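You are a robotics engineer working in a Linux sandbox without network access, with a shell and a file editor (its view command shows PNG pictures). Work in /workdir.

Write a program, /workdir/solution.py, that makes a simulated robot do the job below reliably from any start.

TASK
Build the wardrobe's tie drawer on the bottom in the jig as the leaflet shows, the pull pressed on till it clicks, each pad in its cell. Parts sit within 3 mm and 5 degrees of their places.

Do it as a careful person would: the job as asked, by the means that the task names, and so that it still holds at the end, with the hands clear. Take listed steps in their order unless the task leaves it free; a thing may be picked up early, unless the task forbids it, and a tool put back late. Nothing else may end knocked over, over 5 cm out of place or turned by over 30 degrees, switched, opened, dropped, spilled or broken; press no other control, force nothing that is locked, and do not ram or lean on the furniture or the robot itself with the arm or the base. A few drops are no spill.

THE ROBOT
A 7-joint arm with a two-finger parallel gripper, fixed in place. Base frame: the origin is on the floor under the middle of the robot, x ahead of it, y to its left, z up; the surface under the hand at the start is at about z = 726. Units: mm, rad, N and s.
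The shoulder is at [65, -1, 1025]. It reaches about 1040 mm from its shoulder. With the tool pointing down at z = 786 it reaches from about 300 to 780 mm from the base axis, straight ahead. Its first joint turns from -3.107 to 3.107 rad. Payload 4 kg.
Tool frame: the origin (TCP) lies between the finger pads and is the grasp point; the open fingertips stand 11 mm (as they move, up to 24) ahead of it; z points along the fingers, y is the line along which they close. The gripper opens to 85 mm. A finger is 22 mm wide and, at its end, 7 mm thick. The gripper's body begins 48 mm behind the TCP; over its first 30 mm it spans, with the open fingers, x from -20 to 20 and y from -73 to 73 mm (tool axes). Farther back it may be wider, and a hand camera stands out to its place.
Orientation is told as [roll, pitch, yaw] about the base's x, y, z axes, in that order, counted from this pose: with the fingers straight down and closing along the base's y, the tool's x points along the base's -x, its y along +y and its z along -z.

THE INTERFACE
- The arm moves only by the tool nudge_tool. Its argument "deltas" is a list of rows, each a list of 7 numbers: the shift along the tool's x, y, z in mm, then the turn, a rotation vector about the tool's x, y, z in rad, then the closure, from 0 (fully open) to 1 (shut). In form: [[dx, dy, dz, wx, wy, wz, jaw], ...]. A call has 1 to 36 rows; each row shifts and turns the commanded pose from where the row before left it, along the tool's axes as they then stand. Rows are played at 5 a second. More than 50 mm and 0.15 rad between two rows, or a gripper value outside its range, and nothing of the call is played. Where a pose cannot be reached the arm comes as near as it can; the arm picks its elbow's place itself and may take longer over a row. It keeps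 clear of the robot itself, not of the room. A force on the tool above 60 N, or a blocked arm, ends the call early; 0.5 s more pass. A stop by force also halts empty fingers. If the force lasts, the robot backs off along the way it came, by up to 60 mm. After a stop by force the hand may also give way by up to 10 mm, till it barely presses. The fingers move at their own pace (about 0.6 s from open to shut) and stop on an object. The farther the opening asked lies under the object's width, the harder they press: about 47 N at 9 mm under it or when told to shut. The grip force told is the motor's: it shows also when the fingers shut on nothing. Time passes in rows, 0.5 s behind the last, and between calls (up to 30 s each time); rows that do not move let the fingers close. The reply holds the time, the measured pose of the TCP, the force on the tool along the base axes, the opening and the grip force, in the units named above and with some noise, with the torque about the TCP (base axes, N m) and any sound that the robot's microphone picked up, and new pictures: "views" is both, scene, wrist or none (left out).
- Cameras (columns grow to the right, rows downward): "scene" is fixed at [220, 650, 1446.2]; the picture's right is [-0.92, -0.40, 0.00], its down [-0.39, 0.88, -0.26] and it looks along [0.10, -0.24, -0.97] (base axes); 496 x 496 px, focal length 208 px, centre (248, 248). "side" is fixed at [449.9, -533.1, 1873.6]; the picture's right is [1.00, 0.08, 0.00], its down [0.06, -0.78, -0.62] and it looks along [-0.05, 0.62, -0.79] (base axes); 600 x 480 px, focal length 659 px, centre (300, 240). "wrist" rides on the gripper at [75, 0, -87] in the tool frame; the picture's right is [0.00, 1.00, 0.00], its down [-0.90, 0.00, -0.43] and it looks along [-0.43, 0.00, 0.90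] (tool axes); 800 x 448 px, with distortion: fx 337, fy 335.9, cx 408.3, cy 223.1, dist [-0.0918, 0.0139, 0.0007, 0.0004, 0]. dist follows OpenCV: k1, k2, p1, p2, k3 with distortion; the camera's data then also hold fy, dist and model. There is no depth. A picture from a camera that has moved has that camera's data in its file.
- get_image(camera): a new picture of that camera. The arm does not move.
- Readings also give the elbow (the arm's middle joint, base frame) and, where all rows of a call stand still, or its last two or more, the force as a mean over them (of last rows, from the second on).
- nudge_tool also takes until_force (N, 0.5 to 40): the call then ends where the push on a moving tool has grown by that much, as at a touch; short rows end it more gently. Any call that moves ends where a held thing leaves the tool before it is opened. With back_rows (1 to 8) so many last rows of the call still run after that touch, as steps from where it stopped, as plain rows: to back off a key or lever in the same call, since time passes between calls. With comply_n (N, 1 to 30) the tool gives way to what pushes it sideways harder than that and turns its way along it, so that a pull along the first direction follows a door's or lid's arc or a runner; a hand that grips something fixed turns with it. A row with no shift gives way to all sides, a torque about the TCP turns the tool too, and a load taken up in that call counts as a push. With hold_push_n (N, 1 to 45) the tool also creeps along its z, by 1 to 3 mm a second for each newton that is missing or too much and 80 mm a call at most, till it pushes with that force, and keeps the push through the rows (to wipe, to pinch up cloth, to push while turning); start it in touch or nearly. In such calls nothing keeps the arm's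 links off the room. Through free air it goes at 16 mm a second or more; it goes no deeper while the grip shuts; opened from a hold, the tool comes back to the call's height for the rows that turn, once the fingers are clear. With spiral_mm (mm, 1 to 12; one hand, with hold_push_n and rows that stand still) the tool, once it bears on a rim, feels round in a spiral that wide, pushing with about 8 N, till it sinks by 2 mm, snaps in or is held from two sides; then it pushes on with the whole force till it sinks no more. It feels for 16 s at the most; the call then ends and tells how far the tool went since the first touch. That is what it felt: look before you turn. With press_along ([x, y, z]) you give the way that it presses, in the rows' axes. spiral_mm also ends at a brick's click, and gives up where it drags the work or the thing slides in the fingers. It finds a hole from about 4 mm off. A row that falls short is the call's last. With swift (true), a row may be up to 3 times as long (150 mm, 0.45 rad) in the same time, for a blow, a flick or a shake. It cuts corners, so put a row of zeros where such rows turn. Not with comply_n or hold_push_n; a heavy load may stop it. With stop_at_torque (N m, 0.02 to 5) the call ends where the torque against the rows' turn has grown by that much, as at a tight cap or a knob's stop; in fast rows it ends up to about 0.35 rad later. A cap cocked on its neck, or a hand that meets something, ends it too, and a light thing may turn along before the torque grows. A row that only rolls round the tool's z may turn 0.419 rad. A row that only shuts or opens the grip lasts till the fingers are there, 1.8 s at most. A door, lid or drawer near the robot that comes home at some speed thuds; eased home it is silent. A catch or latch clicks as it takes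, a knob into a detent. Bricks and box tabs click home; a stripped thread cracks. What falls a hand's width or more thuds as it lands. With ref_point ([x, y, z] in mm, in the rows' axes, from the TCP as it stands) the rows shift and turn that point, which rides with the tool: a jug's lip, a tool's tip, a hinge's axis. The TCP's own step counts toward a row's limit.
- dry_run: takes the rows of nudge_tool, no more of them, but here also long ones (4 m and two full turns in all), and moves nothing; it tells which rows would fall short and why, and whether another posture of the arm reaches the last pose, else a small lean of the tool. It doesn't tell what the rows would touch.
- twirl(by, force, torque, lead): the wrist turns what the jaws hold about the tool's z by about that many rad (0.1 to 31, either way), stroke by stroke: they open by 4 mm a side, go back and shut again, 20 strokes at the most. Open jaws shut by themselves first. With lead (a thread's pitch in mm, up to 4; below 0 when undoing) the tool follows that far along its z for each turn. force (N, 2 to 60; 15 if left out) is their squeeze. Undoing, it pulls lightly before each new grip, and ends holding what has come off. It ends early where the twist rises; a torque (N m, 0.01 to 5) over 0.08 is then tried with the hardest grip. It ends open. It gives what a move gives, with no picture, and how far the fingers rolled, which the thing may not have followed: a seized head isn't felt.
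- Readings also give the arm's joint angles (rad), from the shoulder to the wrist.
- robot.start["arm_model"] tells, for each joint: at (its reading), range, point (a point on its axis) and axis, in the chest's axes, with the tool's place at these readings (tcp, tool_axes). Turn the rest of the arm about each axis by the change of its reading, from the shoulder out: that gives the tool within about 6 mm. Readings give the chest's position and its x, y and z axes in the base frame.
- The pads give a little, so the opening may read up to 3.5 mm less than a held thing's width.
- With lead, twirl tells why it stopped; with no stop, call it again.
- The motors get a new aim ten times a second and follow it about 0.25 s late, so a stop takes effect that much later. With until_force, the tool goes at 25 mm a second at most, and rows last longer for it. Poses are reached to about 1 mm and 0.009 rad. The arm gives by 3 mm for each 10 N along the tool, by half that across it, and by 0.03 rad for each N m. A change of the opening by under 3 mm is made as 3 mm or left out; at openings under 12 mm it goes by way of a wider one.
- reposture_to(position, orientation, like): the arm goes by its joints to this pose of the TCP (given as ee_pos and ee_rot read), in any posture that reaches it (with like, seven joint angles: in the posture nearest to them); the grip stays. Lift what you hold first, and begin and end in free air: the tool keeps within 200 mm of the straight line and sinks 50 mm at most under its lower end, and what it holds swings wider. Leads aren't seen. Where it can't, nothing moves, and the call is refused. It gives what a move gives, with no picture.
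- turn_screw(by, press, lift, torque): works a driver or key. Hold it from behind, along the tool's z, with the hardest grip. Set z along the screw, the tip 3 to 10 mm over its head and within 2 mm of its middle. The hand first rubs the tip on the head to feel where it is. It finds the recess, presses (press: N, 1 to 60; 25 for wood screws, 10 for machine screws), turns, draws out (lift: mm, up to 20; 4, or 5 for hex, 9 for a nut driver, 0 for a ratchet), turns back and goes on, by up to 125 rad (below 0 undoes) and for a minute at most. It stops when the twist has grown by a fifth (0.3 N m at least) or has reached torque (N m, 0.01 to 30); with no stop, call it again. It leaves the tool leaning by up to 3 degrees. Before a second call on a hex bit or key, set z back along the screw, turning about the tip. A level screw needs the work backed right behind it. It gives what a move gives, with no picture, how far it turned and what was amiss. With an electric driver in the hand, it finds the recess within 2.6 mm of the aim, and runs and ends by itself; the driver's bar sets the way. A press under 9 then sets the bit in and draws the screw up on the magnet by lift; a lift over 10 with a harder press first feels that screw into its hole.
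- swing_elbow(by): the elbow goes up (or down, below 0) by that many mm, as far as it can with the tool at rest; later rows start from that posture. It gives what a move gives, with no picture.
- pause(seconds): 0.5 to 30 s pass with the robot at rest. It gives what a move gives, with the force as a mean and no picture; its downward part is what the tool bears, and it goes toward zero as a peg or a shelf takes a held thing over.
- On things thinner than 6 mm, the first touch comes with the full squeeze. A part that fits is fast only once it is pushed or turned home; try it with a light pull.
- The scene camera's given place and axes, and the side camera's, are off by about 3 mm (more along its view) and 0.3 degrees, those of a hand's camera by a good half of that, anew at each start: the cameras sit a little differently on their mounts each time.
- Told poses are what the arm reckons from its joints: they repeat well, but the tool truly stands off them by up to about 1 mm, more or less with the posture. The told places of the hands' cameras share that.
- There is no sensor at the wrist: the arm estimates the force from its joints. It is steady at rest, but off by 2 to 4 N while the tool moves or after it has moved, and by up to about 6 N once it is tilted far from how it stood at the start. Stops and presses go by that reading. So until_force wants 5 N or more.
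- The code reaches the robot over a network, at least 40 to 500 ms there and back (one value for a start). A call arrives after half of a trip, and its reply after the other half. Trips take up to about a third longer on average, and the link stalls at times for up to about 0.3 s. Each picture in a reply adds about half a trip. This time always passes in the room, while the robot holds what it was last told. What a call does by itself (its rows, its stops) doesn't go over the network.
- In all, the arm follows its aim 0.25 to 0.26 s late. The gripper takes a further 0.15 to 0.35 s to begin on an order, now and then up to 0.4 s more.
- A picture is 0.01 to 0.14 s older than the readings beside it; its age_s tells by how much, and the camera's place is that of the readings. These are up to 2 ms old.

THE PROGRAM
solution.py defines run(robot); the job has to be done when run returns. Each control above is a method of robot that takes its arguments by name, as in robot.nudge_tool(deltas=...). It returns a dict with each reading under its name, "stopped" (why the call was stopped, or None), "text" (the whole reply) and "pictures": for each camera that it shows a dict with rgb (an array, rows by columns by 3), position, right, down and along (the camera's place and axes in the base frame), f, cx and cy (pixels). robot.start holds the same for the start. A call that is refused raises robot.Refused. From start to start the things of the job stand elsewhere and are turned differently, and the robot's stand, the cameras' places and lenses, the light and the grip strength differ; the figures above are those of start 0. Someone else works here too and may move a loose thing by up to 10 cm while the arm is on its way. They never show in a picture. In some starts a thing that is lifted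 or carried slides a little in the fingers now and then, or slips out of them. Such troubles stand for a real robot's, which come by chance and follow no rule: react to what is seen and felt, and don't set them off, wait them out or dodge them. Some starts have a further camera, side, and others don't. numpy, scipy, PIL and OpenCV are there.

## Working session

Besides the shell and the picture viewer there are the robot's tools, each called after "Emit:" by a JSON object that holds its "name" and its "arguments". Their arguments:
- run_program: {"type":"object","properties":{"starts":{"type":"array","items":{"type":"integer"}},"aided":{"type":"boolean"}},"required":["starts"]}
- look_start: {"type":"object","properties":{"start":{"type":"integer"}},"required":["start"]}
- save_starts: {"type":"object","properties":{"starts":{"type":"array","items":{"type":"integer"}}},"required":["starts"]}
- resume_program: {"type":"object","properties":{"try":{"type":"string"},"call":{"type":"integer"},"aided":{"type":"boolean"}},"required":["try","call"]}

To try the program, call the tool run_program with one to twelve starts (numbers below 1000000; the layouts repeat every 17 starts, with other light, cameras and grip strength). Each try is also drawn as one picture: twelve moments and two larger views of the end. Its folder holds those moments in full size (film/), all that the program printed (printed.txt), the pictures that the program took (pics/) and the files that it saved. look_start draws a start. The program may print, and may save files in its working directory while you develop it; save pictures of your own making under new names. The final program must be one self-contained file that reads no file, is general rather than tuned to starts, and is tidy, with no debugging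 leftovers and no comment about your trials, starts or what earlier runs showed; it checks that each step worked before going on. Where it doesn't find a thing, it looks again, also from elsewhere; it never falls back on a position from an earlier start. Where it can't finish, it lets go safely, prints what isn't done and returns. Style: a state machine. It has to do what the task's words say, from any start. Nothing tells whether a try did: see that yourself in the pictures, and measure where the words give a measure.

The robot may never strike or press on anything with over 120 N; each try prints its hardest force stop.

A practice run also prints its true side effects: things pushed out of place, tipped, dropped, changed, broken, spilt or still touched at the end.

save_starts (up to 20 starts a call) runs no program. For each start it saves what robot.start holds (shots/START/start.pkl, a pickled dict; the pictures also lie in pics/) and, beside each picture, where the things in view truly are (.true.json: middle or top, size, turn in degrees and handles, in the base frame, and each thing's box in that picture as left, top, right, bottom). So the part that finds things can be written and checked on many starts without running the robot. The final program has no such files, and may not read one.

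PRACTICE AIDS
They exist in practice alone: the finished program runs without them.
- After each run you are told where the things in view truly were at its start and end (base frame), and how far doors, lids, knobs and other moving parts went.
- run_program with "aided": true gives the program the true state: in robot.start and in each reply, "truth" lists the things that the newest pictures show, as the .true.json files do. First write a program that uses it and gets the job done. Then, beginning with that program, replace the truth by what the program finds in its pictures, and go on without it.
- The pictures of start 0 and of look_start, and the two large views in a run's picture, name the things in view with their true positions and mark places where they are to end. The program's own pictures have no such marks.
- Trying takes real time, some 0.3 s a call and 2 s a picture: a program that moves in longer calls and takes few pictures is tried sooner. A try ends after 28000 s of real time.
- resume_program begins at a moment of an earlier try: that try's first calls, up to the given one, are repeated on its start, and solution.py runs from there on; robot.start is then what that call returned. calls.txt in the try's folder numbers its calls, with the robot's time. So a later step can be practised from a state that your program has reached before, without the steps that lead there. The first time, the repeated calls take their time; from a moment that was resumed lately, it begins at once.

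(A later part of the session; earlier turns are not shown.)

View /workdir/tmp/m.png

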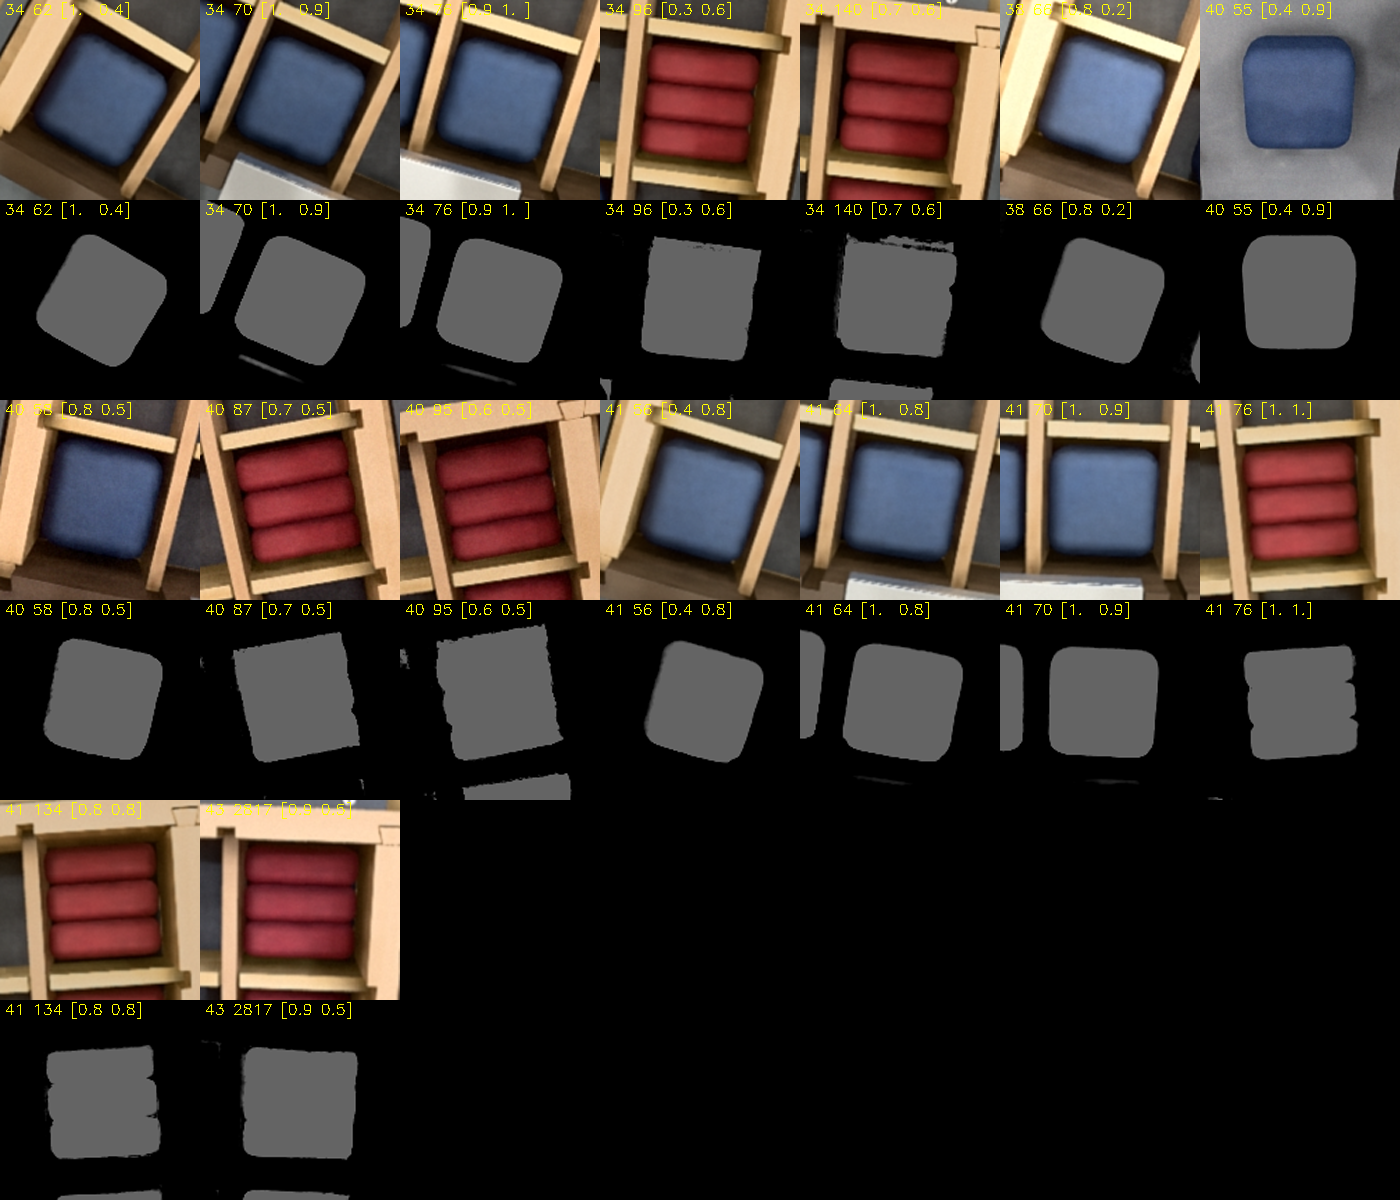

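```bash
cd /workdir; ls; wc -l src/*; cat mk.sh; cat src/a_base.py src/b_vision.py
```

```text
an.py
an4.py
an5.py
an6.py
dv.py
ex1.py
ex2.py
ex3.py
ex4.py
ex5.py
ex6.py
ex7.py
geo1.py
geo2.py
lib0.py
m2.py
mk.sh
mock.py
mont.py
pics
runs
sc.py
shots
show.py
solution.py
src
src_012
src_old
start0
t1.py
t2.py
t3.py
t4.py
t5.py
t6.py
t7.py
t8.py
tmp
vis0.py
   87 src/a_base.py
  163 src/b_vision.py
  125 src/c_jig.py
  266 src/c_parts.py
  212 src/d_arm.py
  355 src/e_job.py
   74 src/e_test.py
   40 src/z_dev.py
 1322 total
#!/bin/bash
cd /workdir; (cat src/{a_base,b_vision,c_jig,c_parts,d_arm,e_job}.py; echo; echo "ROUGH_SHARE = ${1:-0}"; cat src/z_dev.py) > solution.py; python -c "import ast;ast.parse(open('solution.py').read())"
"""Builds the wardrobe's tie drawer in its jig, guided by the wrist camera.

Lengths are in mm. Once the jig is found, all places are told in its frame: the origin is the
middle of the drawer bottom's top face, x runs to the right and y towards the drawer's back.
"""
from copy import copy
from dataclasses import dataclass
from itertools import product

import cv2
import numpy as np
from scipy.ndimage import gaussian_filter1d, map_coordinates
from scipy.spatial.transform import Rotation

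# ---------------------------------------------------------------- geometry

DEG = np.pi / 180
UP = np.array([0.0, 0.0, 1.0])
FINGERS_DOWN = np.diag([-1.0, 1.0, -1.0])
CAMERA_IN_TOOL = np.array([75.0, 0.0, -87.0])


def wrap(angle, period=2 * np.pi):
    return (angle + period / 2) % period - period / 2


def rotation(vector):
    return Rotation.from_rotvec(np.array(vector, float)).as_matrix()


def spin(angle):
    return rotation(UP * angle)


def heading(angle):
    return np.array([np.cos(angle), np.sin(angle), 0.0])


class Frame:
    """A rigid placement: maps points from its own axes to those that it is told in."""

    def __init__(self, p=(0.0, 0.0, 0.0), R=np.eye(3)):
        self.p, self.R = np.array(p, float), np.array(R, float)

    @classmethod
    def level(cls, x, y, z, yaw):
        return cls((x, y, z), spin(yaw))

    def __call__(self, points):
        return np.asarray(points, float) @ self.R.T + self.p

    def __matmul__(self, other):
        return Frame(self(other.p), self.R @ other.R)

    @property
    def inverse(self):
        return Frame(-self.R.T @ self.p, self.R.T)

    @property
    def yaw(self):
        return np.arctan2(self.R[1, 0], self.R[0, 0])

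    def moved(self, step):
        """Shifted by step[:3] and turned by step[3:6], both in its own axes."""
        return self @ Frame(step[:3], rotation(step[3:6]))


def raised(frame, height):
    return Frame(frame.p + UP * height, frame.R)


def at_height(frame, z):
    return raised(frame, z - frame.p[2])


def tool_frame(p, yaw, lean=(0.0, 0.0)):
    """The hand with its fingers down and its camera on the side opposite to heading(yaw)."""
    return Frame(p, rotation([lean[0], lean[1], 0.0]) @ spin(yaw) @ FINGERS_DOWN)


def yaw_and_lean(R):
    axis = np.cross(-UP, R[:, 2])
    lean = axis * np.arctan2(np.linalg.norm(axis), -R[2, 2]) / max(np.linalg.norm(axis), 1e-12)
    upright = rotation(-lean) @ R @ FINGERS_DOWN
    return np.arctan2(upright[1, 0], upright[0, 0]), lean[:2]


# ---------------------------------------------------------------- pictures

BRIGHT = (0.4, 0.5, 0.1)
COOL = (-0.8, -0.4, 0.5)
ANY = (0.0, 0.0, 0.0)


class View:
    """A wrist picture, with the places of the tool and the camera that it was taken from."""

    def __init__(self, picture, tool, eye, opening):
        self.rgb = np.asarray(picture["rgb"], np.uint8)
        self.tool, self.camera, self.opening = tool, tool @ eye, opening
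        self.focal = np.array([picture["f"], picture.get("fy", picture["f"])])
        self.centre = np.array([picture["cx"], picture["cy"]]) - 0.5
        self.dist = np.array(picture.get("dist", np.zeros(5)), float)

    def pixels(self, local):
        """Where points given in the camera's axes show."""
        x, y = np.clip(np.moveaxis(local[..., :2] / np.maximum(local[..., 2:], 1e-3), -1, 0), -2, 2)
        k1, k2, p1, p2, k3 = self.dist
        r2 = x * x + y * y
        gain = 1 + r2 * (k1 + r2 * (k2 + r2 * k3))
        bent = np.stack([x * gain + 2 * p1 * x * y + p2 * (r2 + 2 * x * x),
                         y * gain + p1 * (r2 + 2 * y * y) + 2 * p2 * x * y], -1)
        return bent * self.focal + self.centre

    def shows(self, local):
        """Which points, in the camera's axes, lie in the picture and not behind the fingers."""
        pixels = self.pixels(local)
        inside = np.all((pixels > 4) & (pixels < np.array(self.rgb.shape[1::-1]) - 5), -1)
        x, y = np.moveaxis((pixels - self.centre) / self.focal, -1, 0)
        half, below = self.opening / 2, y - 0.03 - 0.09 * (self.opening / 85) ** 2
        finger = ((below > 0) & (np.abs(local[..., 0]) > half + 1.5) & (np.abs(x) > half / 140)
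                  & (np.abs(x) < half / 125 + 0.12 + 1.2 * below + 3 * np.maximum(y - 0.3, 0)))
        return inside & ~finger & (y < 0.59)

    def colours(self, pixels):
        return np.stack([map_coordinates(self.rgb[..., k], [pixels[..., 1], pixels[..., 0]], np.float32,
                                         order=1, mode="nearest") for k in range(3)], -1)

    def colours_at(self, points):
        return self.colours(self.pixels(self.camera.inverse(points)))

    def plan(self, frame, half, step):
        """The picture laid on a square of frame's xy plane (rows along y), and where that is seen."""
        local = self.camera.inverse(grid(frame, half, step))
        image = cv2.remap(self.rgb, self.pixels(local).astype(np.float32), None, cv2.INTER_LINEAR,
                          borderMode=cv2.BORDER_REPLICATE)
        return image.astype(np.float32), self.shows(local)


def grid(frame, half, step):
    ticks = np.arange(-round(half / step), round(half / step) + 1) * step
    return frame(np.stack(np.meshgrid(ticks, ticks, [0.0]), -1)[:, :, 0])


def warmth(image):
    return (image[..., 0] - image[..., 2]) / (image.sum(-1) + 30)


def edges(pairs, tint, pitch):
    """Rows of (point, outward normal, tint) along edges that run anticlockwise round a face.

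    The tint is the mix of colours that falls off outwards; ANY takes any change of colour.
    """
    rows = [np.zeros((0, 9))]
    for start, end in np.array(pairs, float):
        length = np.linalg.norm(end - start)
        count = max(2, round(length / pitch))
        points = start + (end - start) * (np.arange(count)[:, None] + 0.5) / count
        rows.append(np.hstack([points, np.tile([*np.cross(end - start, UP) / length, *tint], (count, 1))]))
    return np.vstack(rows)


def rectangle(half_x, half_y, corner):
    x, y = half_x - corner, half_y - corner
    return [((-x, -half_y, 0), (x, -half_y, 0)), ((half_x, -y, 0), (half_x, y, 0)),
            ((x, half_y, 0), (-x, half_y, 0)), ((-half_x, y, 0), (-half_x, -y, 0))]


def trace(view, local, outline, reach):
    """Looks across each visible outline point for its edge, `local` being the thing's frame
    in the camera's axes. Returns those points, the pixels found and the directions looked in."""
    outline = outline[view.shows(local(outline[:, :3]))]
    points, normals, tints = np.split(outline, 3, axis=1)
    pixels = view.pixels(local(points))
    along = view.pixels(local(points + 0.1 * np.cross(normals, UP))) - pixels
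    across = along[:, ::-1] * [1, -1] / (np.linalg.norm(along, axis=1, keepdims=True) + 1e-12)
    across *= np.sign(np.sum((view.pixels(local(points + 0.1 * normals)) - pixels) * across, 1))[:, None]
    steps = np.arange(-reach - 2, reach + 2.01, 0.25)
    profile = view.colours(pixels[:, None] + steps[:, None] * across[:, None])
    change = -4 * gaussian_filter1d(profile, 2.5, axis=1, order=1, mode="nearest")
    fall = np.where(tints.any(1)[:, None], np.einsum("nsc,nc->ns", change, tints),
                    np.linalg.norm(change, axis=2) / 1.7)
    best = np.clip(np.argmax(np.minimum(fall, 15 + fall / 10) * (1 - 0.4 * (steps / (reach + 2)) ** 2), 1),
                   2, len(steps) - 3)
    rows = np.arange(len(best))
    for _ in range(4):
        best = np.clip(best + np.sign(fall[rows, best + 1] - fall[rows, best - 1]).astype(int), 2, len(steps) - 3)
    before, peak, after = (fall[rows, best + k] for k in (-2, 0, 2))
    offset = steps[best] + 0.25 * np.clip((before - after) / (before - 2 * peak + after - 1e-9), -3, 3)
    offset[(peak < 2.5) | (np.abs(offset) > reach)] = 1e3
    return outline, pixels + offset[:, None] * across, across


def fit_outline(views, outline, placement, spread, reaches):
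    """Finds the parameters, each about 0 +- spread, that lay an outline on its pictures.

    Also returns the share of the visible points that then lie on an edge, for the outline's
    ends (normals along x) and for its flanks.
    """
    spread = np.append(spread, 0.3)
    x = np.zeros(len(spread))

    def misses(x):
        return np.concatenate([np.sum((view.pixels(placement(view, x)(seen[:, :3])) - pixels) * across, 1)
                               for view, (seen, pixels, across) in zip(views, found)]) + x[-1]

    for reach in reaches:
        found = [trace(view, placement(view, x), outline, reach) for view in views]
        soft = max(0.35, reach / 4)
        for _ in range(4):
            miss = misses(x)
            slope = np.stack([(misses(x + step) - miss) * 1e3 for step in np.diag(spread) / 1e3], 1)
            weight = (np.abs(miss) < 100) / (soft ** 2 + miss ** 2)
            x -= spread * np.linalg.solve(slope.T * weight @ slope + np.eye(len(x)),
                                          slope.T * weight @ miss + x / spread)
    hit = np.abs(misses(x)) < 0.8
    end = np.concatenate([np.abs(seen[:, 3]) > 0.7 for seen, _, _ in found])
    return x[:-1], np.array([hit[group].sum() / max(group.sum(), 4) for group in (end, ~end)])


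def fit_frame(views, outline, frame, spread, reaches):
    """Refines the placement of a thing; spread is in mm and degrees about its own axes."""
    step, shares = fit_outline(views, outline, lambda view, x: view.camera.inverse @ frame.moved(x),
                               np.maximum(spread, 1e-4) * np.repeat([1, DEG], 3), reaches)
    return frame.moved(step), shares


def correlate(image, seen, template):
    """Normalised correlation over the seen pixels, weighted by the share of the template seen."""
    used = np.isfinite(template).astype(np.float32)
    pattern = np.nan_to_num(template).astype(np.float32)
    seen = seen.astype(np.float32)
    image = image.astype(np.float32) * seen

    def total(a, b):
        return cv2.filter2D(a, -1, b, borderType=cv2.BORDER_CONSTANT)

    count = np.maximum(total(seen, used), 1)
    mean_image, mean_pattern = total(image, used) / count, total(seen, pattern) / count
    common = total(image, pattern) / count - mean_image * mean_pattern
    own = np.maximum(total(image * image, used) / count - mean_image ** 2, 1e-4)
    other = np.maximum(total(seen, pattern ** 2) / count - mean_pattern ** 2, 1e-3)
    return common / np.sqrt(own * other) * np.sqrt(count / used.sum())


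def patch(half, step, yaw):
    """How far each cell of a square patch of a plan lies from a thing's middle, along and across it."""
    return np.moveaxis(np.abs(grid(Frame(R=spin(-yaw)), half, step)[..., :2]), -1, 0)
```

```bash
cd /workdir; cat src/c_jig.py src/c_parts.py
```

```text
# ---------------------------------------------------------------- the jig and the bench

BOTTOM_HEIGHT = 741.0
BENCH = -21.0
FELT = (113.5, 89.5)
BOTTOM = (138.0, 102.0)
FELT_OUTLINE = edges(rectangle(*FELT, corner=4), COOL, 6)


def find_jig(view):
    """The drawer bottom is a felt rectangle in a wooden border; its front faces the robot."""
    step, half = 6.0, 600
    centre = Frame([*view.camera.p[:2], BOTTOM_HEIGHT])
    image, seen = view.plan(centre, half, step)
    best, jig = 0.0, None
    for yaw in np.arange(0, 180, 3) * DEG:
        x, y = patch(180, step, yaw)
        template = np.where((x < BOTTOM[0]) & (y < BOTTOM[1]), 1.0, np.nan)
        template[(x < FELT[0]) & (y < FELT[1])] = 0
        score = correlate(warmth(image), seen, template)
        row, column = np.unravel_index(np.argmax(score), score.shape)
        if score[row, column] > best:
            best = score[row, column]
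            jig = centre @ Frame.level(column * step - half, row * step - half, 0, yaw)
    if best < 0.7:
        return None
    if jig.inverse([0, 0, 0])[1] > 0:
        jig = jig.moved([0, 0, 0, 0, 0, np.pi])
    jig, shares = fit_frame([view], FELT_OUTLINE, jig, [5, 5, 5, 0, 0, 3], (8, 4, 2))
    return jig if shares.min() > 0.6 else None


def calibrate(views, eye):
    """Finds the jig's place and the camera's seat on the hand together, from the felt's edges."""
    def placement(view, x):
        return (view.tool @ eye.moved(x[:6])).inverse.moved(x[6:12])

    spread = [2, 2, 3, 0.003, 0.003, 0.003, 4, 4, 4, 0.0005, 0.0005, 0.02]
    x, shares = fit_outline(views, FELT_OUTLINE, placement, spread, (12, 6, 3, 2))
    return Frame.level(*x[6:9], x[11]), eye.moved(x[:6]), shares.min()


def fingertip(gap):
    """How far the fingertips stand ahead of the TCP."""
    return np.interp(gap, (12, 34, 48, 60, 85), (24.5, 23.3, 21.5, 19, 11))


def hand_points(gap):
    """Points on the outside of the fingers, the hand and its camera, in the tool's axes."""
    half, tip = gap / 2, fingertip(gap)
    rings = [(11, half, tip), (11, half + 4, tip), (11, half + 8, tip), (11, half + 12, tip - 20),
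             (11, half + 14, tip - 37), (20, min(half + 31, 73), tip - 51), (20, 73, -60), (45, 45, -130)]
    points = [(x * width, side * y, z) for width, y, z in rings for x in (-1, -0.5, 0, 0.5, 1) for side in (-1, 1)]
    return np.array(points + [(x, y, z) for x, z in ((56, -94), (95, -77), (105, -99)) for y in (-22, 0, 22)])


@dataclass
class Block:
    """Something that fills the room under a rectangle."""
    top: Frame
    half: tuple

    def covers(self, points, margin):
        return np.all(np.abs(self.top.inverse(points)[..., :2]) < np.add(self.half, margin), -1)


JIG = Block(Frame((0, 0, 0)), (153, 117))
RACKS = [Block(Frame((-278, 0, 6)), (102, 78)), Block(Frame((255, 0, 6)), (80, 78))]
RACK_FLOOR = -6.0
BENCH_EDGE = -200.0


def ground(points):
    """The height on which a loose part would stand there; nan in the jig and off the bench."""
    height = np.where(RACKS[0].covers(points, 0) | RACKS[1].covers(points, 0), RACK_FLOOR, BENCH)
    return np.where(JIG.covers(points, 0) | (points[..., 1] < BENCH_EDGE), np.nan, height)


def leaflet_height(y):
    """Leaflets lean back on their stands along the far side of the bench."""
    return BENCH + np.clip((y - 218) * 2.0, 0, 270)


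class Room:
    """Tells how high things stand: the known blocks, and what a picture shows around a thing."""
    STEP, HALF = 3.0, 210.0

    def __init__(self, blocks, view=None, thing=None):
        self.blocks, self.clutter = [JIG, *RACKS, *blocks], None
        if view is None:
            return
        self.centre = np.array([*thing.top.p[:2], BENCH])
        image, seen = view.plan(Frame(self.centre), self.HALF, self.STEP)
        points = grid(Frame(self.centre), self.HALF, self.STEP)
        image = cv2.blur(image, (2, 2))
        tone, light = warmth(image), image.sum(-1)
        bench = seen & (np.abs(tone - np.percentile(tone[seen], 25)) < 0.032)
        level = light / np.median(light[bench])
        bench &= (level > 0.45) & (level < 1.35) & (np.abs(2 * image[..., 1] / (image[..., ::2].sum(-1) + 1) - 1) < 0.12)
        own = thing.covers(points, 8)
        free = cv2.morphologyEx((bench | own).astype(np.uint8), cv2.MORPH_CLOSE, np.ones((2, 2)))
        patches = cv2.connectedComponents(free)[1]
        free = patches == patches[len(patches) // 2, len(patches) // 2]
        known = np.any([block.covers(points, 10) for block in self.blocks], 0)
        leaflets = leaflet_height(points[..., 1])
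        shaded = np.maximum.accumulate(~free & (leaflets > BENCH + 25), 0) & ~own
        height = np.maximum(np.where(shaded, leaflets, BENCH), np.where(seen & ~free & ~known, BENCH + 35, BENCH))
        self.clutter = cv2.dilate(height.astype(np.float32), np.ones((3, 3)))

    def heights(self, points, margin):
        height = leaflet_height(points[:, 1])
        if self.clutter is not None:
            cells = np.round((points[:, :2] - self.centre[:2] + self.HALF) / self.STEP).astype(int)
            inside = np.all((cells >= 0) & (cells < len(self.clutter)), 1)
            height[inside] = self.clutter[cells[inside, 1], cells[inside, 0]]
        for block in self.blocks:
            height = np.where(block.covers(points, margin), np.maximum(height, block.top.p[2]), height)
        return height

    def overlap(self, tool, gap, margin):
        """How far each point of the hand lies under the top of what stands there."""
        points = tool(hand_points(gap))
        return self.heights(points, margin) - points[:, 2]


# ---------------------------------------------------------------- the parts

class Part:
    """A part of the kit. Its axes: the origin amid its top face, x along it, z up."""
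    turns = 1           # in how many turns about z it looks the same
    sides = 2           # from how many sides it can be gripped
    leans = (0, 10, -10, 20, -20)       # how the hand may lean along it, in degrees
    rolls = (0,)        # and how it may lean across it
    grip_at = 0.0       # how far from its middle it is gripped, so that its near end shows
    dowels = 0.0
    outward = 0.0       # how far towards its -y it is set in, to clear the ends that it joins

    def __init__(self, name, size, home):
        self.name, self.size = name, size
        self.home = Frame.level(*home[:3], home[3] * DEG)
        self.pose = None

    @property
    def block(self):
        return Block(self.pose, (self.size[0] / 2, self.size[1] / 2))

    @property
    def gap(self):
        return self.size[1] + 13

    @property
    def foot(self):
        return -UP * (self.size[2] + self.dowels)

    def alike(self, pose):
        """The placements in which the part looks the same."""
        return [pose @ Frame(R=spin(2 * np.pi * k / self.turns)) for k in range(self.turns)]

    def grips(self):
        """Tool poses, in the part's axes, that hold it across its width."""
        for side, lean, roll in product(range(self.sides), np.radians(self.leans), np.radians(self.rolls)):
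            yaw = 2 * np.pi * side / self.sides
            R = spin(yaw) @ rotation([roll, 0, 0]) @ rotation([0, lean, 0]) @ FINGERS_DOWN
            depth = self.depth - 11 * abs(np.sin(lean)) - self.size[1] / 2 * abs(np.sin(roll))
            tips = -heading(yaw) * (self.grip_at + self.depth / 2 * np.tan(lean)) - UP * depth
            yield Frame(tips - R[:, 2] * fingertip(self.size[1]), R)

    def fit(self, view, guess, spread, reaches):
        return fit_frame([view], self.edges, guess, spread, reaches)

    def measure(self, view, guess):
        """Its place at rest near guess, if the picture shows it there."""
        pose, shares = self.fit(view, guess, (4, 4, 0.5, 0, 0, 3), (12, 6, 3, 2))
        NOTE('measure', fmt(guess.inverse @ pose), shares.round(2))
        return pose if shares.min() > 0.55 else None

    def follow(self, view, guess):
        """Its place in the fingers, where it may have slid or tilted."""
        best, most = None, 0.0
        for slide in (0, -3, -6, -9, -12, 3):
            pose, shares = self.fit(view, raised(guess, slide), (3, 0.3, 3, 0, 2, 0.3), (5, 3, 2, 2))
            if shares.min() > 0.5 and shares.sum() > most + 0.1:
                best, most = pose, shares.sum()
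        NOTE('follow', best and fmt(guess.inverse @ best), round(most, 2))
        return best


class Panel(Part):
    """A wall or divider. Grooves open towards its +y; notches go right across its top."""
    depth = 22.0

    def __init__(self, name, size, home, rack, entry, joint, grooves=(), notches=(), grip_at=0.0, tail=0.0, recess=0.0):
        super().__init__(name, size, home)
        self.pose = Frame.level(rack[0], 0, RACK_FLOOR + size[2], rack[1] * DEG)
        self.entry, self.joint, self.grip_at, self.dark = entry, joint, grip_at, recess > 0
        self.turns = 1 if grooves else 2
        self.dowels = 7.0 if tail else 0.0
        self.outward = 0.55 if recess else 0.25 if grooves and not tail else 0.0
        self.edges = self.top_edges(list(grooves), list(notches), tail, recess)

    def top_edges(self, grooves, notches, tail, recess):
        half, side = self.size[0] / 2, self.size[1] / 2
        tint, end = ANY if self.dark else BRIGHT, min(side - 1, 2.5)

        def height(x):
            return -2.0 if abs(x) < recess else 0.0

        def stretches(cuts):
            marks = [-half, half] + [middle + s * width / 2 for middle, width in cuts for s in (-1, 1)]
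            marks = sorted(marks + ([-recess, -recess, recess, recess] if recess else []))
            return [(a + 1.5, b - 1.5, height((a + b) / 2)) for a, b in zip(marks[::2], marks[1::2]) if b - a > 5]

        def walls(middle, width, low, high):
            a, b, z = middle - width / 2, middle + width / 2, height(middle) if width < 20 else 0.0
            return [((a, low, z), (a, high, z)), ((b, high, z), (b, low, z))]

        flanks = [((b, side, z), (a, side, z)) for a, b, z in stretches(grooves + notches)]
        flanks += [((a, -side, z), (b, -side, z)) for a, b, z in stretches(notches)]
        cuts = [wall for cut in grooves for wall in walls(*cut, side - 3.4, side - 1.2)]
        cuts += [walls(*cut, -end, end)[1] for cut in notches]
        cuts += walls(0, 2 * recess, -end, end) if recess else []
        x = half + tail
        ends = [((x, -end, 0), (x, end, 0)), ((-x, end, 0), (-x, -end, 0))]
        return np.vstack([edges(flanks, tint, 3), edges(ends, tint, 0.5)] + ([edges(cuts, BRIGHT, 0.5)] if cuts else []))

    def measure(self, view, guess):
        fits = [self.fit(view, guess @ Frame(R=spin(yaw)), (4, 3, 0.5, 0, 0, 2), (10, 5, 3, 2)) for yaw in (0, np.pi)]
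        NOTE('measure', [(fmt(guess.inverse @ f), s.round(2)) for f, s in fits])
        pose, shares = max(fits, key=lambda fit: fit[1].sum())
        return pose if shares.min() > 0.55 else None

    def search(self, view):
        """Looks for a narrow top face of the right length, standing on the bench or in a rack."""
        step, half = 1.5, 330
        length, inner, outer = (round(v / step) for v in (self.size[0], self.size[1] / 2 - 1.8, self.size[1] / 2 + 2.5))
        found = []
        for floor, top in ((BENCH, BENCH - self.foot[2]), (RACK_FLOOR, RACK_FLOOR + self.size[2])):
            centre = Frame([*view.camera.p[:2], top])
            image, seen = view.plan(centre, half, step)
            light, tone = image @ np.float32([0.6, 0.4, 0]), warmth(image)
            bench = np.median(light[seen])
            wood = seen & (tone > np.percentile(tone[seen], 20) + 0.05) & ((light < 0.85 * bench) if self.dark else (light > bench))
            layers = np.dstack([light, wood, ground(grid(centre, half, step)) == floor]).astype(np.float32)
            middle = (len(layers) - 1) / 2
            for yaw in np.arange(0, 180, 1.5):
                turned = cv2.warpAffine(layers, cv2.getRotationMatrix2D((middle, middle), yaw, 1), layers.shape[:2])
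                light = turned[..., 0]
                falls = [np.roll(light, s * inner, 0) - np.roll(light, s * outer, 0) for s in (-1, 1)]
                ridge = np.clip(np.minimum(*(np.abs(falls) if self.dark else falls)) / 15, 0, 1) * turned[..., 1]
                beyond = cv2.blur(ridge, (10, 1))
                reach = length // 2 + 10
                score = cv2.blur(ridge, (length, 1)) - 0.3 * (np.roll(beyond, reach, 1) + np.roll(beyond, -reach, 1))
                score *= turned[..., 2]
                row, column = np.unravel_index(np.argmax(score), score.shape)
                pose = centre @ Frame(R=spin(yaw * DEG)) @ Frame(((column - middle) * step, (row - middle) * step, 0))
                found.append((score[row, column], pose))
        return strongest(found, 0.4, 20)


class Pull(Part):
    """The edge pull: a plate with a lip at -y and a channel for the drawer front at +y."""
    depth, grip_at, entry, joint = 9.0, 5.0, (9, 3), 45
    rolls = (0, 5, -5, 9, -9)
    CHANNEL = 8.8
    edges = edges(rectangle(45, 17, corner=2), BRIGHT, 2)

    def grips(self):
        """Only those from which the camera sees the ribs at its end."""
        return [grip for grip in super().grips() if abs(grip(CAMERA_IN_TOOL)[0]) > 56]

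    def search(self, view):
        step, half = 3.0, 390
        centre = Frame([*view.camera.p[:2], BENCH + self.size[2]])
        image, seen = view.plan(centre, half, step)
        white = image.min(-1) / np.median(image.min(-1)[seen])
        found = []
        for yaw in np.arange(0, 180, 5) * DEG:
            x, y = patch(63, step, yaw)
            template = np.where((x < 55) & (y < 27), 0.0, np.nan)
            template[(x < 45) & (y < 17)] = 1
            score = correlate(np.clip(white, 1, 1.4), seen, template)
            row, column = np.unravel_index(np.argmax(score), score.shape)
            found.append((score[row, column], centre @ Frame.level(column * step - half, row * step - half, 0, yaw)))
        return strongest(found, 0.6, 40)

    def channel_side(self, view, pose):
        """Above 0 if the channel lies on pose's +y side: the middle rib, seen at the end, is nearer to it."""
        end = 45 * np.sign(pose.inverse(view.camera.p)[0])
        across, down = np.meshgrid([-0.5, 0, 0.5], np.arange(-7, -2.9, 0.5))
        ribs = [np.mean(view.colours_at(pose(np.stack([np.full(across.shape, end), across + y, down], -1))))
                for y in (1.6, -1.6)]
        return (ribs[0] - ribs[1]) / (sum(ribs) + 20)


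class Pad(Part):
    """A square pad with rounded edges: a blue cushion, or a red ring pad of three rolls."""
    sides, depth = 4, 14.0
    leans, rolls = (0, 12, -12, 22, -22, 32, -32), (0, 8, -8)

    def __init__(self, name, cell, ribbed):
        height, self.rounding, self.turns = (30, 5, 2) if ribbed else (34, 7, 4)
        super().__init__(name, (48, 48, height), (*cell, height, 0))
        self.ribbed, flat = ribbed, 24 - self.rounding
        self.edges = edges([Frame(R=spin(k * np.pi / 2))([(flat, low, 0), (flat, high, 0)])
                            for k in range(4) for low, high in ((-18, -13), (-3, 3), (13, 18))], BRIGHT, 1.5)

    def masked(self, view):
        """The view with all that has the pad's colour in white, and the rest in black."""
        image = view.rgb.astype(np.float32) + 6
        grey = np.median(image[(np.ptp(image, axis=2) < 0.3 * image.max(2)) & (image.max(2) > 50)], 0)
        red, green, blue = np.moveaxis(np.log(cv2.GaussianBlur(image, (3, 3), 0.6) / grey), -1, 0)
        strength = np.minimum(red - green - 0.55, blue - green + 0.45) if self.ribbed else blue - red - 0.25
        masked = copy(view)
        masked.rgb = np.repeat(np.clip(0.5 + strength / 0.2, 0, 1)[..., None] * 100, 3, axis=2).astype(np.uint8)
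        return masked

    def fit(self, view, guess, spread, reaches):
        """Fits its silhouette, which runs along the upper or the lower rounded edge of each side."""
        rows, eye = self.edges.copy(), guess.inverse(view.camera.p)
        points, normals = rows[:, :3], rows[:, 3:6]
        beyond = np.sum((eye - points) * normals, 1) - self.rounding
        points[:, 2] = np.where(beyond > 0, self.rounding - self.size[2], -self.rounding)
        slant = np.arctan2(beyond, eye[2] - points[:, 2])[:, None]
        points += self.rounding * (normals * np.cos(slant) - UP * np.sin(slant))
        return fit_frame([self.masked(view)], rows, guess, spread, reaches)

    def search(self, view):
        step, half = 2.0, 400
        centre = Frame([*view.camera.p[:2], BENCH + self.size[2] - self.rounding])
        image, seen = self.masked(view).plan(centre, half, step)
        mask = cv2.morphologyEx((seen & (image[..., 0] > 50)).astype(np.uint8), cv2.MORPH_CLOSE, np.ones((3, 3)))
        depth = cv2.distanceTransform(mask, cv2.DIST_L2, 5) * step
        slope = [cv2.Sobel(cv2.GaussianBlur(mask.astype(np.float32), (0, 0), 1.5), -1, *d) for d in ((1, 0), (0, 1))]
        fourfold = np.hypot(*slope) * np.exp(4j * np.arctan2(slope[1], slope[0]))
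        rows, columns = np.indices(mask.shape)
        found = []
        while depth.max() > 13 and len(found) < 8:
            row, column = np.unravel_index(np.argmax(depth), depth.shape)
            distance = np.hypot(rows - row, columns - column) * step
            near = (distance < 33) & (mask > 0)
            if depth.max() < 34:
                found.append(centre @ Frame.level(columns[near].mean() * step - half, rows[near].mean() * step - half,
                                                  self.rounding, np.angle(fourfold[distance < 38].sum()) / 4))
            depth[distance < max(40, 1.6 * depth.max())] = 0
        return found

    def measure(self, view, guess):
        """A ring pad's x axis runs along its rolls."""
        pose = super().measure(view, guess)
        if pose and self.ribbed:
            face = cv2.GaussianBlur(view.plan(pose, 16, 1.0)[0][..., 0], (0, 0), 1)
            if np.abs(np.diff(face, axis=0)).sum() < np.abs(np.diff(face, axis=1)).sum():
                return pose @ Frame(R=spin(np.pi / 2))
        return pose


def strongest(found, least, apart):
    """The best few of (score, placement), each some way from the better ones."""
    kept = []
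    for score, pose in sorted(found, key=lambda item: -item[0]):
        if score > least and all(np.linalg.norm(pose.p[:2] - other.p[:2]) > apart for other in kept):
            NOTE('candidate', round(float(score), 2), fmt(pose))
            kept.append(pose)
    return kept[:4]


def kit():
    """The parts in the leaflet's order, with their places in the drawer: x, y, top, yaw."""
    side = dict(size=(179, 12, 48), entry=(7, 2), joint=70, grooves=[(-31, 7), (31, 7)], grip_at=18, tail=6.5)
    wall = dict(entry=(48, 40), joint=120, grooves=[(-120, 9.5), (-58.5, 7), (0, 7), (58.5, 7), (120, 9.5)])
    long = dict(size=(235, 6, 36), entry=(48, 40), joint=117, notches=[(-58.5, 9), (0, 9), (58.5, 9)])
    short = dict(size=(187, 6, 36), entry=(60, 40), joint=93, grip_at=13)
    return [
        Panel("left side", home=(-120, 0, 48, -90), rack=(-205, -90), **side),
        Panel("right side", home=(120, 0, 48, 90), rack=(-255, 90), **side),
        Panel("front", (276, 12, 60), home=(0, -96, 60, 0), rack=(-355, -90), recess=45.5, **wall),
        Panel("back", (276, 12, 48), home=(0, 96, 48, 180), rack=(-305, -90), **wall),
        Panel("near long divider", home=(0, -31, 36, 0), rack=(195, 90), **long),
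        Panel("far long divider", home=(0, 31, 36, 0), rack=(225, 90), **long),
        Panel("left short divider", home=(-58.5, 0, 36, 90), rack=(255, 90), **short),
        Panel("middle short divider", home=(0, 0, 36, 90), rack=(285, 90), **short),
        Panel("right short divider", home=(58.5, 0, 36, 90), rack=(315, 90), **short),
        Pull("pull", (90, 34, 11), (0, -104.8, 60, 0)),
        Pad("left watch cushion", (-87.75, -62), ribbed=False),
        Pad("middle watch cushion", (-29.25, -62), ribbed=False),
        Pad("right watch cushion", (29.25, -62), ribbed=False),
        Pad("near ring pad", (87.75, 0), ribbed=True),
        Pad("far ring pad", (87.75, 62), ribbed=True),
    ]
```

```bash
cd /workdir; cat src/d_arm.py src/z_dev.py
```

```text
# ---------------------------------------------------------------- the arm

STIFFNESS = 2.5     # N for each mm that the tool is held back along its z
EASY_RADIUS = 510.0


class Trouble(Exception):
    """A step did not work out; the message says how."""


class Linkage:
    """The arm's kinematics, to tell what it reaches and to choose a plain elbow-up posture."""

    def __init__(self, start):
        model = start["arm_model"]
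        self.chest = Frame(start["chest position"], np.array(start["chest axes"]).T)
        self.rest, self.limits = np.array(model["at"]), np.array(model["range"])
        self.points, self.axes = np.array(model["point"]), np.array(model["axis"], float)
        self.axes /= np.linalg.norm(self.axes, axis=1, keepdims=True)
        self.tool = Frame(model["tcp"], np.array(model["tool_axes"]).T)

    def forward(self, joints):
        link, points, axes = self.chest, [], []
        for point, axis, R in zip(self.points, self.axes,
                                  rotation(self.axes * (joints - self.rest)[:, None])):
            points.append(link(point))
            axes.append(link.R @ axis)
            link = link @ Frame(point - R @ point, R)
        tool = link @ self.tool
        return tool, np.hstack([np.cross(axes, tool.p - points) / 300, axes]).T

    def posture(self, goal):
        """Joint angles that put the tool at goal (base frame) with some margin, or None."""
        bearing = np.arctan2(goal.p[1], goal.p[0] - self.points[0, 0])
        joints = np.array([bearing, 0.6, 0, 1.5, 0, 1.0, wrap(yaw_and_lean(goal.R)[0] - bearing - np.pi)])
        free = [0, 1, 3, 4, 5, 6]
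        for _ in range(25):
            tool, slope = self.forward(joints)
            miss = np.r_[(goal.p - tool.p) / 300, Rotation.from_matrix(goal.R @ tool.R.T).as_rotvec()]
            if np.abs(miss).max() < 1e-3:
                clear = np.all(np.abs(joints - self.limits.mean(1)) < np.ptp(self.limits, axis=1) / 2 - 0.08)
                return joints if clear and joints[3] > 0.33 and joints[5] > 0.2 else None
            slope = slope[:, free]
            joints[free] += np.clip(np.linalg.solve(slope.T @ slope + 1e-4 * np.eye(6), slope.T @ miss), -0.4, 0.4)
        return None


class Arm:
    """Moves the hand to poses in the work frame, and takes pictures."""

    def __init__(self, robot):
        self.robot, self.reply = robot, robot.start
        self.linkage = Linkage(robot.start)
        self.work = Frame()
        self.aim, self.gap = self.tool, self.opening
        self.clicked = False
        picture = robot.start["pictures"]["wrist"]
        u, _, vt = np.linalg.svd(np.array([picture[axis] for axis in ("right", "down", "along")]).T)
        self.eye = Frame(CAMERA_IN_TOOL, self.tool.R.T @ u @ vt)

    @property
    def tool(self):
        R = Rotation.from_euler("xyz", self.reply["ee_rot"]).as_matrix() @ FINGERS_DOWN
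        return self.work.inverse @ Frame(self.reply["ee_pos"], R)

    @property
    def opening(self):
        return self.reply["opening"]

    @property
    def give(self):
        """How far the tool is held up from its aim (mm), and tipped about its closing line (degrees)."""
        return np.array([self.tool.p[2] - self.aim.p[2], (self.aim.inverse @ self.tool).R[2, 0] / DEG])

    def caught(self, free):
        """Whether the arm gives more than it did in free air; this tells of a touch finer than its force."""
        NOTE('GIVE', (self.give - free).round(2))
        return bool(np.any(np.abs(self.give - free) > (1.5, 0.28)))

    def work_in(self, frame):
        """From now on poses are told in frame."""
        self.aim = frame.inverse @ self.aim
        self.work = self.work @ frame

    def reaches(self, *goals):
        return all(self.linkage.posture(self.work @ goal) is not None for goal in goals)

    def easy_yaw(self, p):
        """The yaw that leaves the last joint in the middle of its range at p."""
        towards = self.work.inverse(self.linkage.points[0]) - p
        return np.arctan2(towards[1], towards[0])

    def strain(self, tool):
        """How awkward a pose is for the wrist."""
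        yaw, lean = yaw_and_lean(tool.R)
        return wrap(yaw - self.easy_yaw(tool.p)) ** 2 + 20 * np.linalg.norm(lean) + 100 * abs(tool.R[2, 1])

    def path(self, start, goal, stride):
        """Poses from start to goal that turn the way round that the last joint allows."""
        (yaw0, lean0), (yaw1, lean1) = yaw_and_lean(start.R), yaw_and_lean(goal.R)
        easy0, easy1 = self.easy_yaw(start.p), self.easy_yaw(goal.p)
        turn = wrap(yaw1 - easy1) + wrap(easy1 - easy0) - wrap(yaw0 - easy0)
        if abs(wrap(turn)) < 0.3:
            turn = wrap(turn)
        count = int(0.999 + max(np.linalg.norm(goal.p - start.p) / stride,
                                (abs(turn) + np.linalg.norm(lean1 - lean0)) / 0.14))
        return [tool_frame(start.p + t * (goal.p - start.p), yaw0 + t * turn, lean0 + t * (lean1 - lean0))
                for t in np.linspace(0, 1, count + 1)]

    def detour(self, start, goal):
        """A waypoint amid the arm's range, if the straight way leads out of that range."""
        poses = self.path(start, goal, 45)
        if self.reaches(*poses[1:-1]):
            return []
        middle = poses[len(poses) // 2]
        radius = np.linalg.norm((self.work(middle.p) - self.linkage.points[0])[:2])
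        return [Frame(middle.p + heading(self.easy_yaw(middle.p)) * (radius - EASY_RADIUS), middle.R)]

    def move(self, *goals, gap=None, stride=45, halt=2, rest=0, picture=False, **options):
        """Goes through the goals, halting briefly at each; tells whether nothing stopped it."""
        self.gap = self.gap if gap is None else gap
        still, rows = [[0] * 6], []
        for goal in goals:
            poses = self.path(self.aim, goal, stride)
            steps = [before.inverse @ after for before, after in zip(poses, poses[1:])]
            leg = [[*step.p, *Rotation.from_matrix(step.R).as_rotvec()] for step in steps]
            rows += (still * halt if rows and leg else []) + leg
            self.aim = goal
        jaw = float(np.clip(1 - self.gap / 85, 0, 1))
        rows = [[*map(float, row), jaw] for row in rows + still * rest or still]
        while rows:
            call, rows = rows[:36], rows[36:]
            views = "wrist" if picture and not rows else "none"
            self.reply = self.robot.nudge_tool(deltas=call, views=views, **options)
            LOG('move', self, options)
            self.clicked |= any(sound in str(self.reply.get("heard")) for sound in ("snap", "click"))
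            if self.reply["stopped"]:
                self.aim = self.tool
                return False
        return True

    def go(self, *goals, **options):
        """A move through free air, which has to arrive."""
        for _ in range(3):
            if not self.move(*goals, **options):
                raise Trouble(f"the hand was stopped on its way ({self.reply['stopped']})")
            off = self.aim.inverse @ self.tool
            if np.linalg.norm(off.p) < 3 and Rotation.from_matrix(off.R).magnitude() < DEG:
                return
            goals, self.aim = [self.aim], self.tool
        raise Trouble("the hand did not reach its place")

    def look(self, *goals, **options):
        self.go(*goals, rest=1, picture=True, **options)
        return self.view()

    def view(self):
        """The picture that came with the last move."""
        LOG('view', self, None)
        return View(self.reply["pictures"]["wrist"], self.tool, self.eye, self.opening)

    def settle(self, goal, point):
        """Brings a point that rides with the tool over its place at goal. The arm passes over
        very small steps, so it backs off and comes in again until its readings are close."""
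        for attempt in range(2, 12):
            miss = (self.tool(point) - goal(point)) * [1, 1, 0]
            turn = wrap(self.tool.yaw - goal.yaw)
            shifts, turns = np.linalg.norm(miss) > 0.25 + attempt / 50, abs(turn) > (0.07 + attempt / 150) * DEG
            if not (shifts or turns):
                return
            aim = Frame(self.aim.p - shifts * miss / attempt, spin(-turn * turns / attempt) @ self.aim.R)
            self.move(Frame(aim.p + shifts * np.array([2.5, 2.5, 0]), spin(turns * 1.6 * DEG) @ aim.R), aim)

    def wiggle(self, radius, sink):
        """Goes once round a small level circle and back to its middle, that much lower."""
        middle = raised(self.aim, -sink)
        circle = [Frame(middle.p + radius * heading(middle.yaw + angle), middle.R) for angle in np.arange(10) * np.pi / 4]
        self.move(*circle, middle, halt=0, rest=1)

    def lower(self, z, force, stride=8):
        """Goes straight down to z or to a touch; tells whether it got there."""
        goal = at_height(self.aim, z)
        if self.move(goal, stride=stride, until_force=force):
            return True
        self.aim = at_height(goal, self.tool.p[2])
        return False

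    def press(self, force):
        """Pushes straight down with about that force and eases off; returns how far the tool sank."""
        start = self.tool.p[2]
        self.move(at_height(self.aim, start - force / STIFFNESS), stride=4, rest=2)
        sunk = start - self.tool.p[2]
        self.move(at_height(self.aim, start - sunk), stride=8)
        return sunk

    def grip(self, gap):
        self.move(gap=gap, rest=1)

    def reposture(self, goal):
        target = self.work @ goal
        turn = Rotation.from_matrix(target.R @ FINGERS_DOWN).as_euler("xyz")
        self.reply = self.robot.reposture_to(position=target.p.tolist(), orientation=turn.tolist(),
                                             like=self.linkage.posture(target).tolist())
        self.aim = goal


def viewpoint(eye, yaw, tilt=0.0):
    """The tool pose with the camera at eye; at a tilt of 25 degrees it looks straight down."""
    R = tool_frame(eye, yaw, heading(yaw + np.pi / 2) * tilt).R
    return Frame(np.array(eye, float) - R @ CAMERA_IN_TOOL, R)




import pickle, os, traceback
VIEWS, NOTES = [], []
RNG = np.random.default_rng(int.from_bytes(os.urandom(4), 'little'))
ROUGH = RNG.random() < ROUGH_SHARE
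FIRST = {}
def PECK(job):
    p = np.array(PECKS[job.pecks % len(PECKS)], float)
    if ROUGH and job.part.name not in FIRST:
        FIRST[job.part.name] = 1
        k = RNG.integers(3); a = RNG.uniform(.7, 2.0) * RNG.choice([-1, 1])
        p = np.array([[a, 0, 0], [0, a, a], [0, a, 0] if RNG.random() < .5 else [0, 0, a]][k])
    NOTE('PECK', job.pecks, p.round(2))
    return p
def fmt(f):
    return '(%.2f %.2f %.2f | %.2f %.2f %.2f)' % (*f.p, *(Rotation.from_matrix(f.R).as_rotvec() / DEG))
def LOG(what, arm, extra):
    r = arm.reply
    if what == 'view':
        VIEWS.append(dict(pic={k: v for k, v in r['pictures']['wrist'].items() if k != 'rgb'}, opening=r['opening'], work=(arm.work.p, arm.work.R), eye=(arm.eye.p, arm.eye.R), tool=(arm.tool.p, arm.tool.R), clock=r['clock'], truth=r.get('truth')))
        NOTE('  view', len(VIEWS) - 1)
    else:
        t = arm.tool; y, l = yaw_and_lean(t.R)
        NOTE('  t=%.1f' % r['clock'], t.p.round(1), 'yaw %.1f' % (y / DEG), (l / DEG).round(1), 'off', (t.p - arm.aim.p).round(1), 'F', (arm.work.R.T @ r['wrist_force']).round(0), 'M', (arm.work.R.T @ r['torque']).round(2), 'op', r['opening'], r['grasp_force'], extra or '', r['stopped'] or '',
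             *[k + ':' + str(r[k]) for k in r if k not in ('clock', 'ee_pos', 'ee_rot', 'wrist_force', 'torque', 'opening', 'grasp_force', 'joint angles', 'elbow', 'chest position', 'chest axes', 'stopped', 'text', 'pictures', 'truth', 'mean force', "joints allow a turn about the tool's z of")],
             *[l for l in r['text'].split('\n') if ':' not in l or 'click' in l or 'thud' in l])
def NOTE(*a):
    NOTES.append(' '.join(map(str, a)))
_run = run
def run(robot):
    np.set_printoptions(suppress=True, linewidth=200)
    NOTE('ROUGH', ROUGH)
    try:
        _run(robot)
    except Exception:
        NOTE(traceback.format_exc()); print(traceback.format_exc()[-600:])
    finally:
        pickle.dump(VIEWS, open('views.pkl', 'wb'))
        open('notes.txt', 'w').write('\n'.join(NOTES) + '\n')
```

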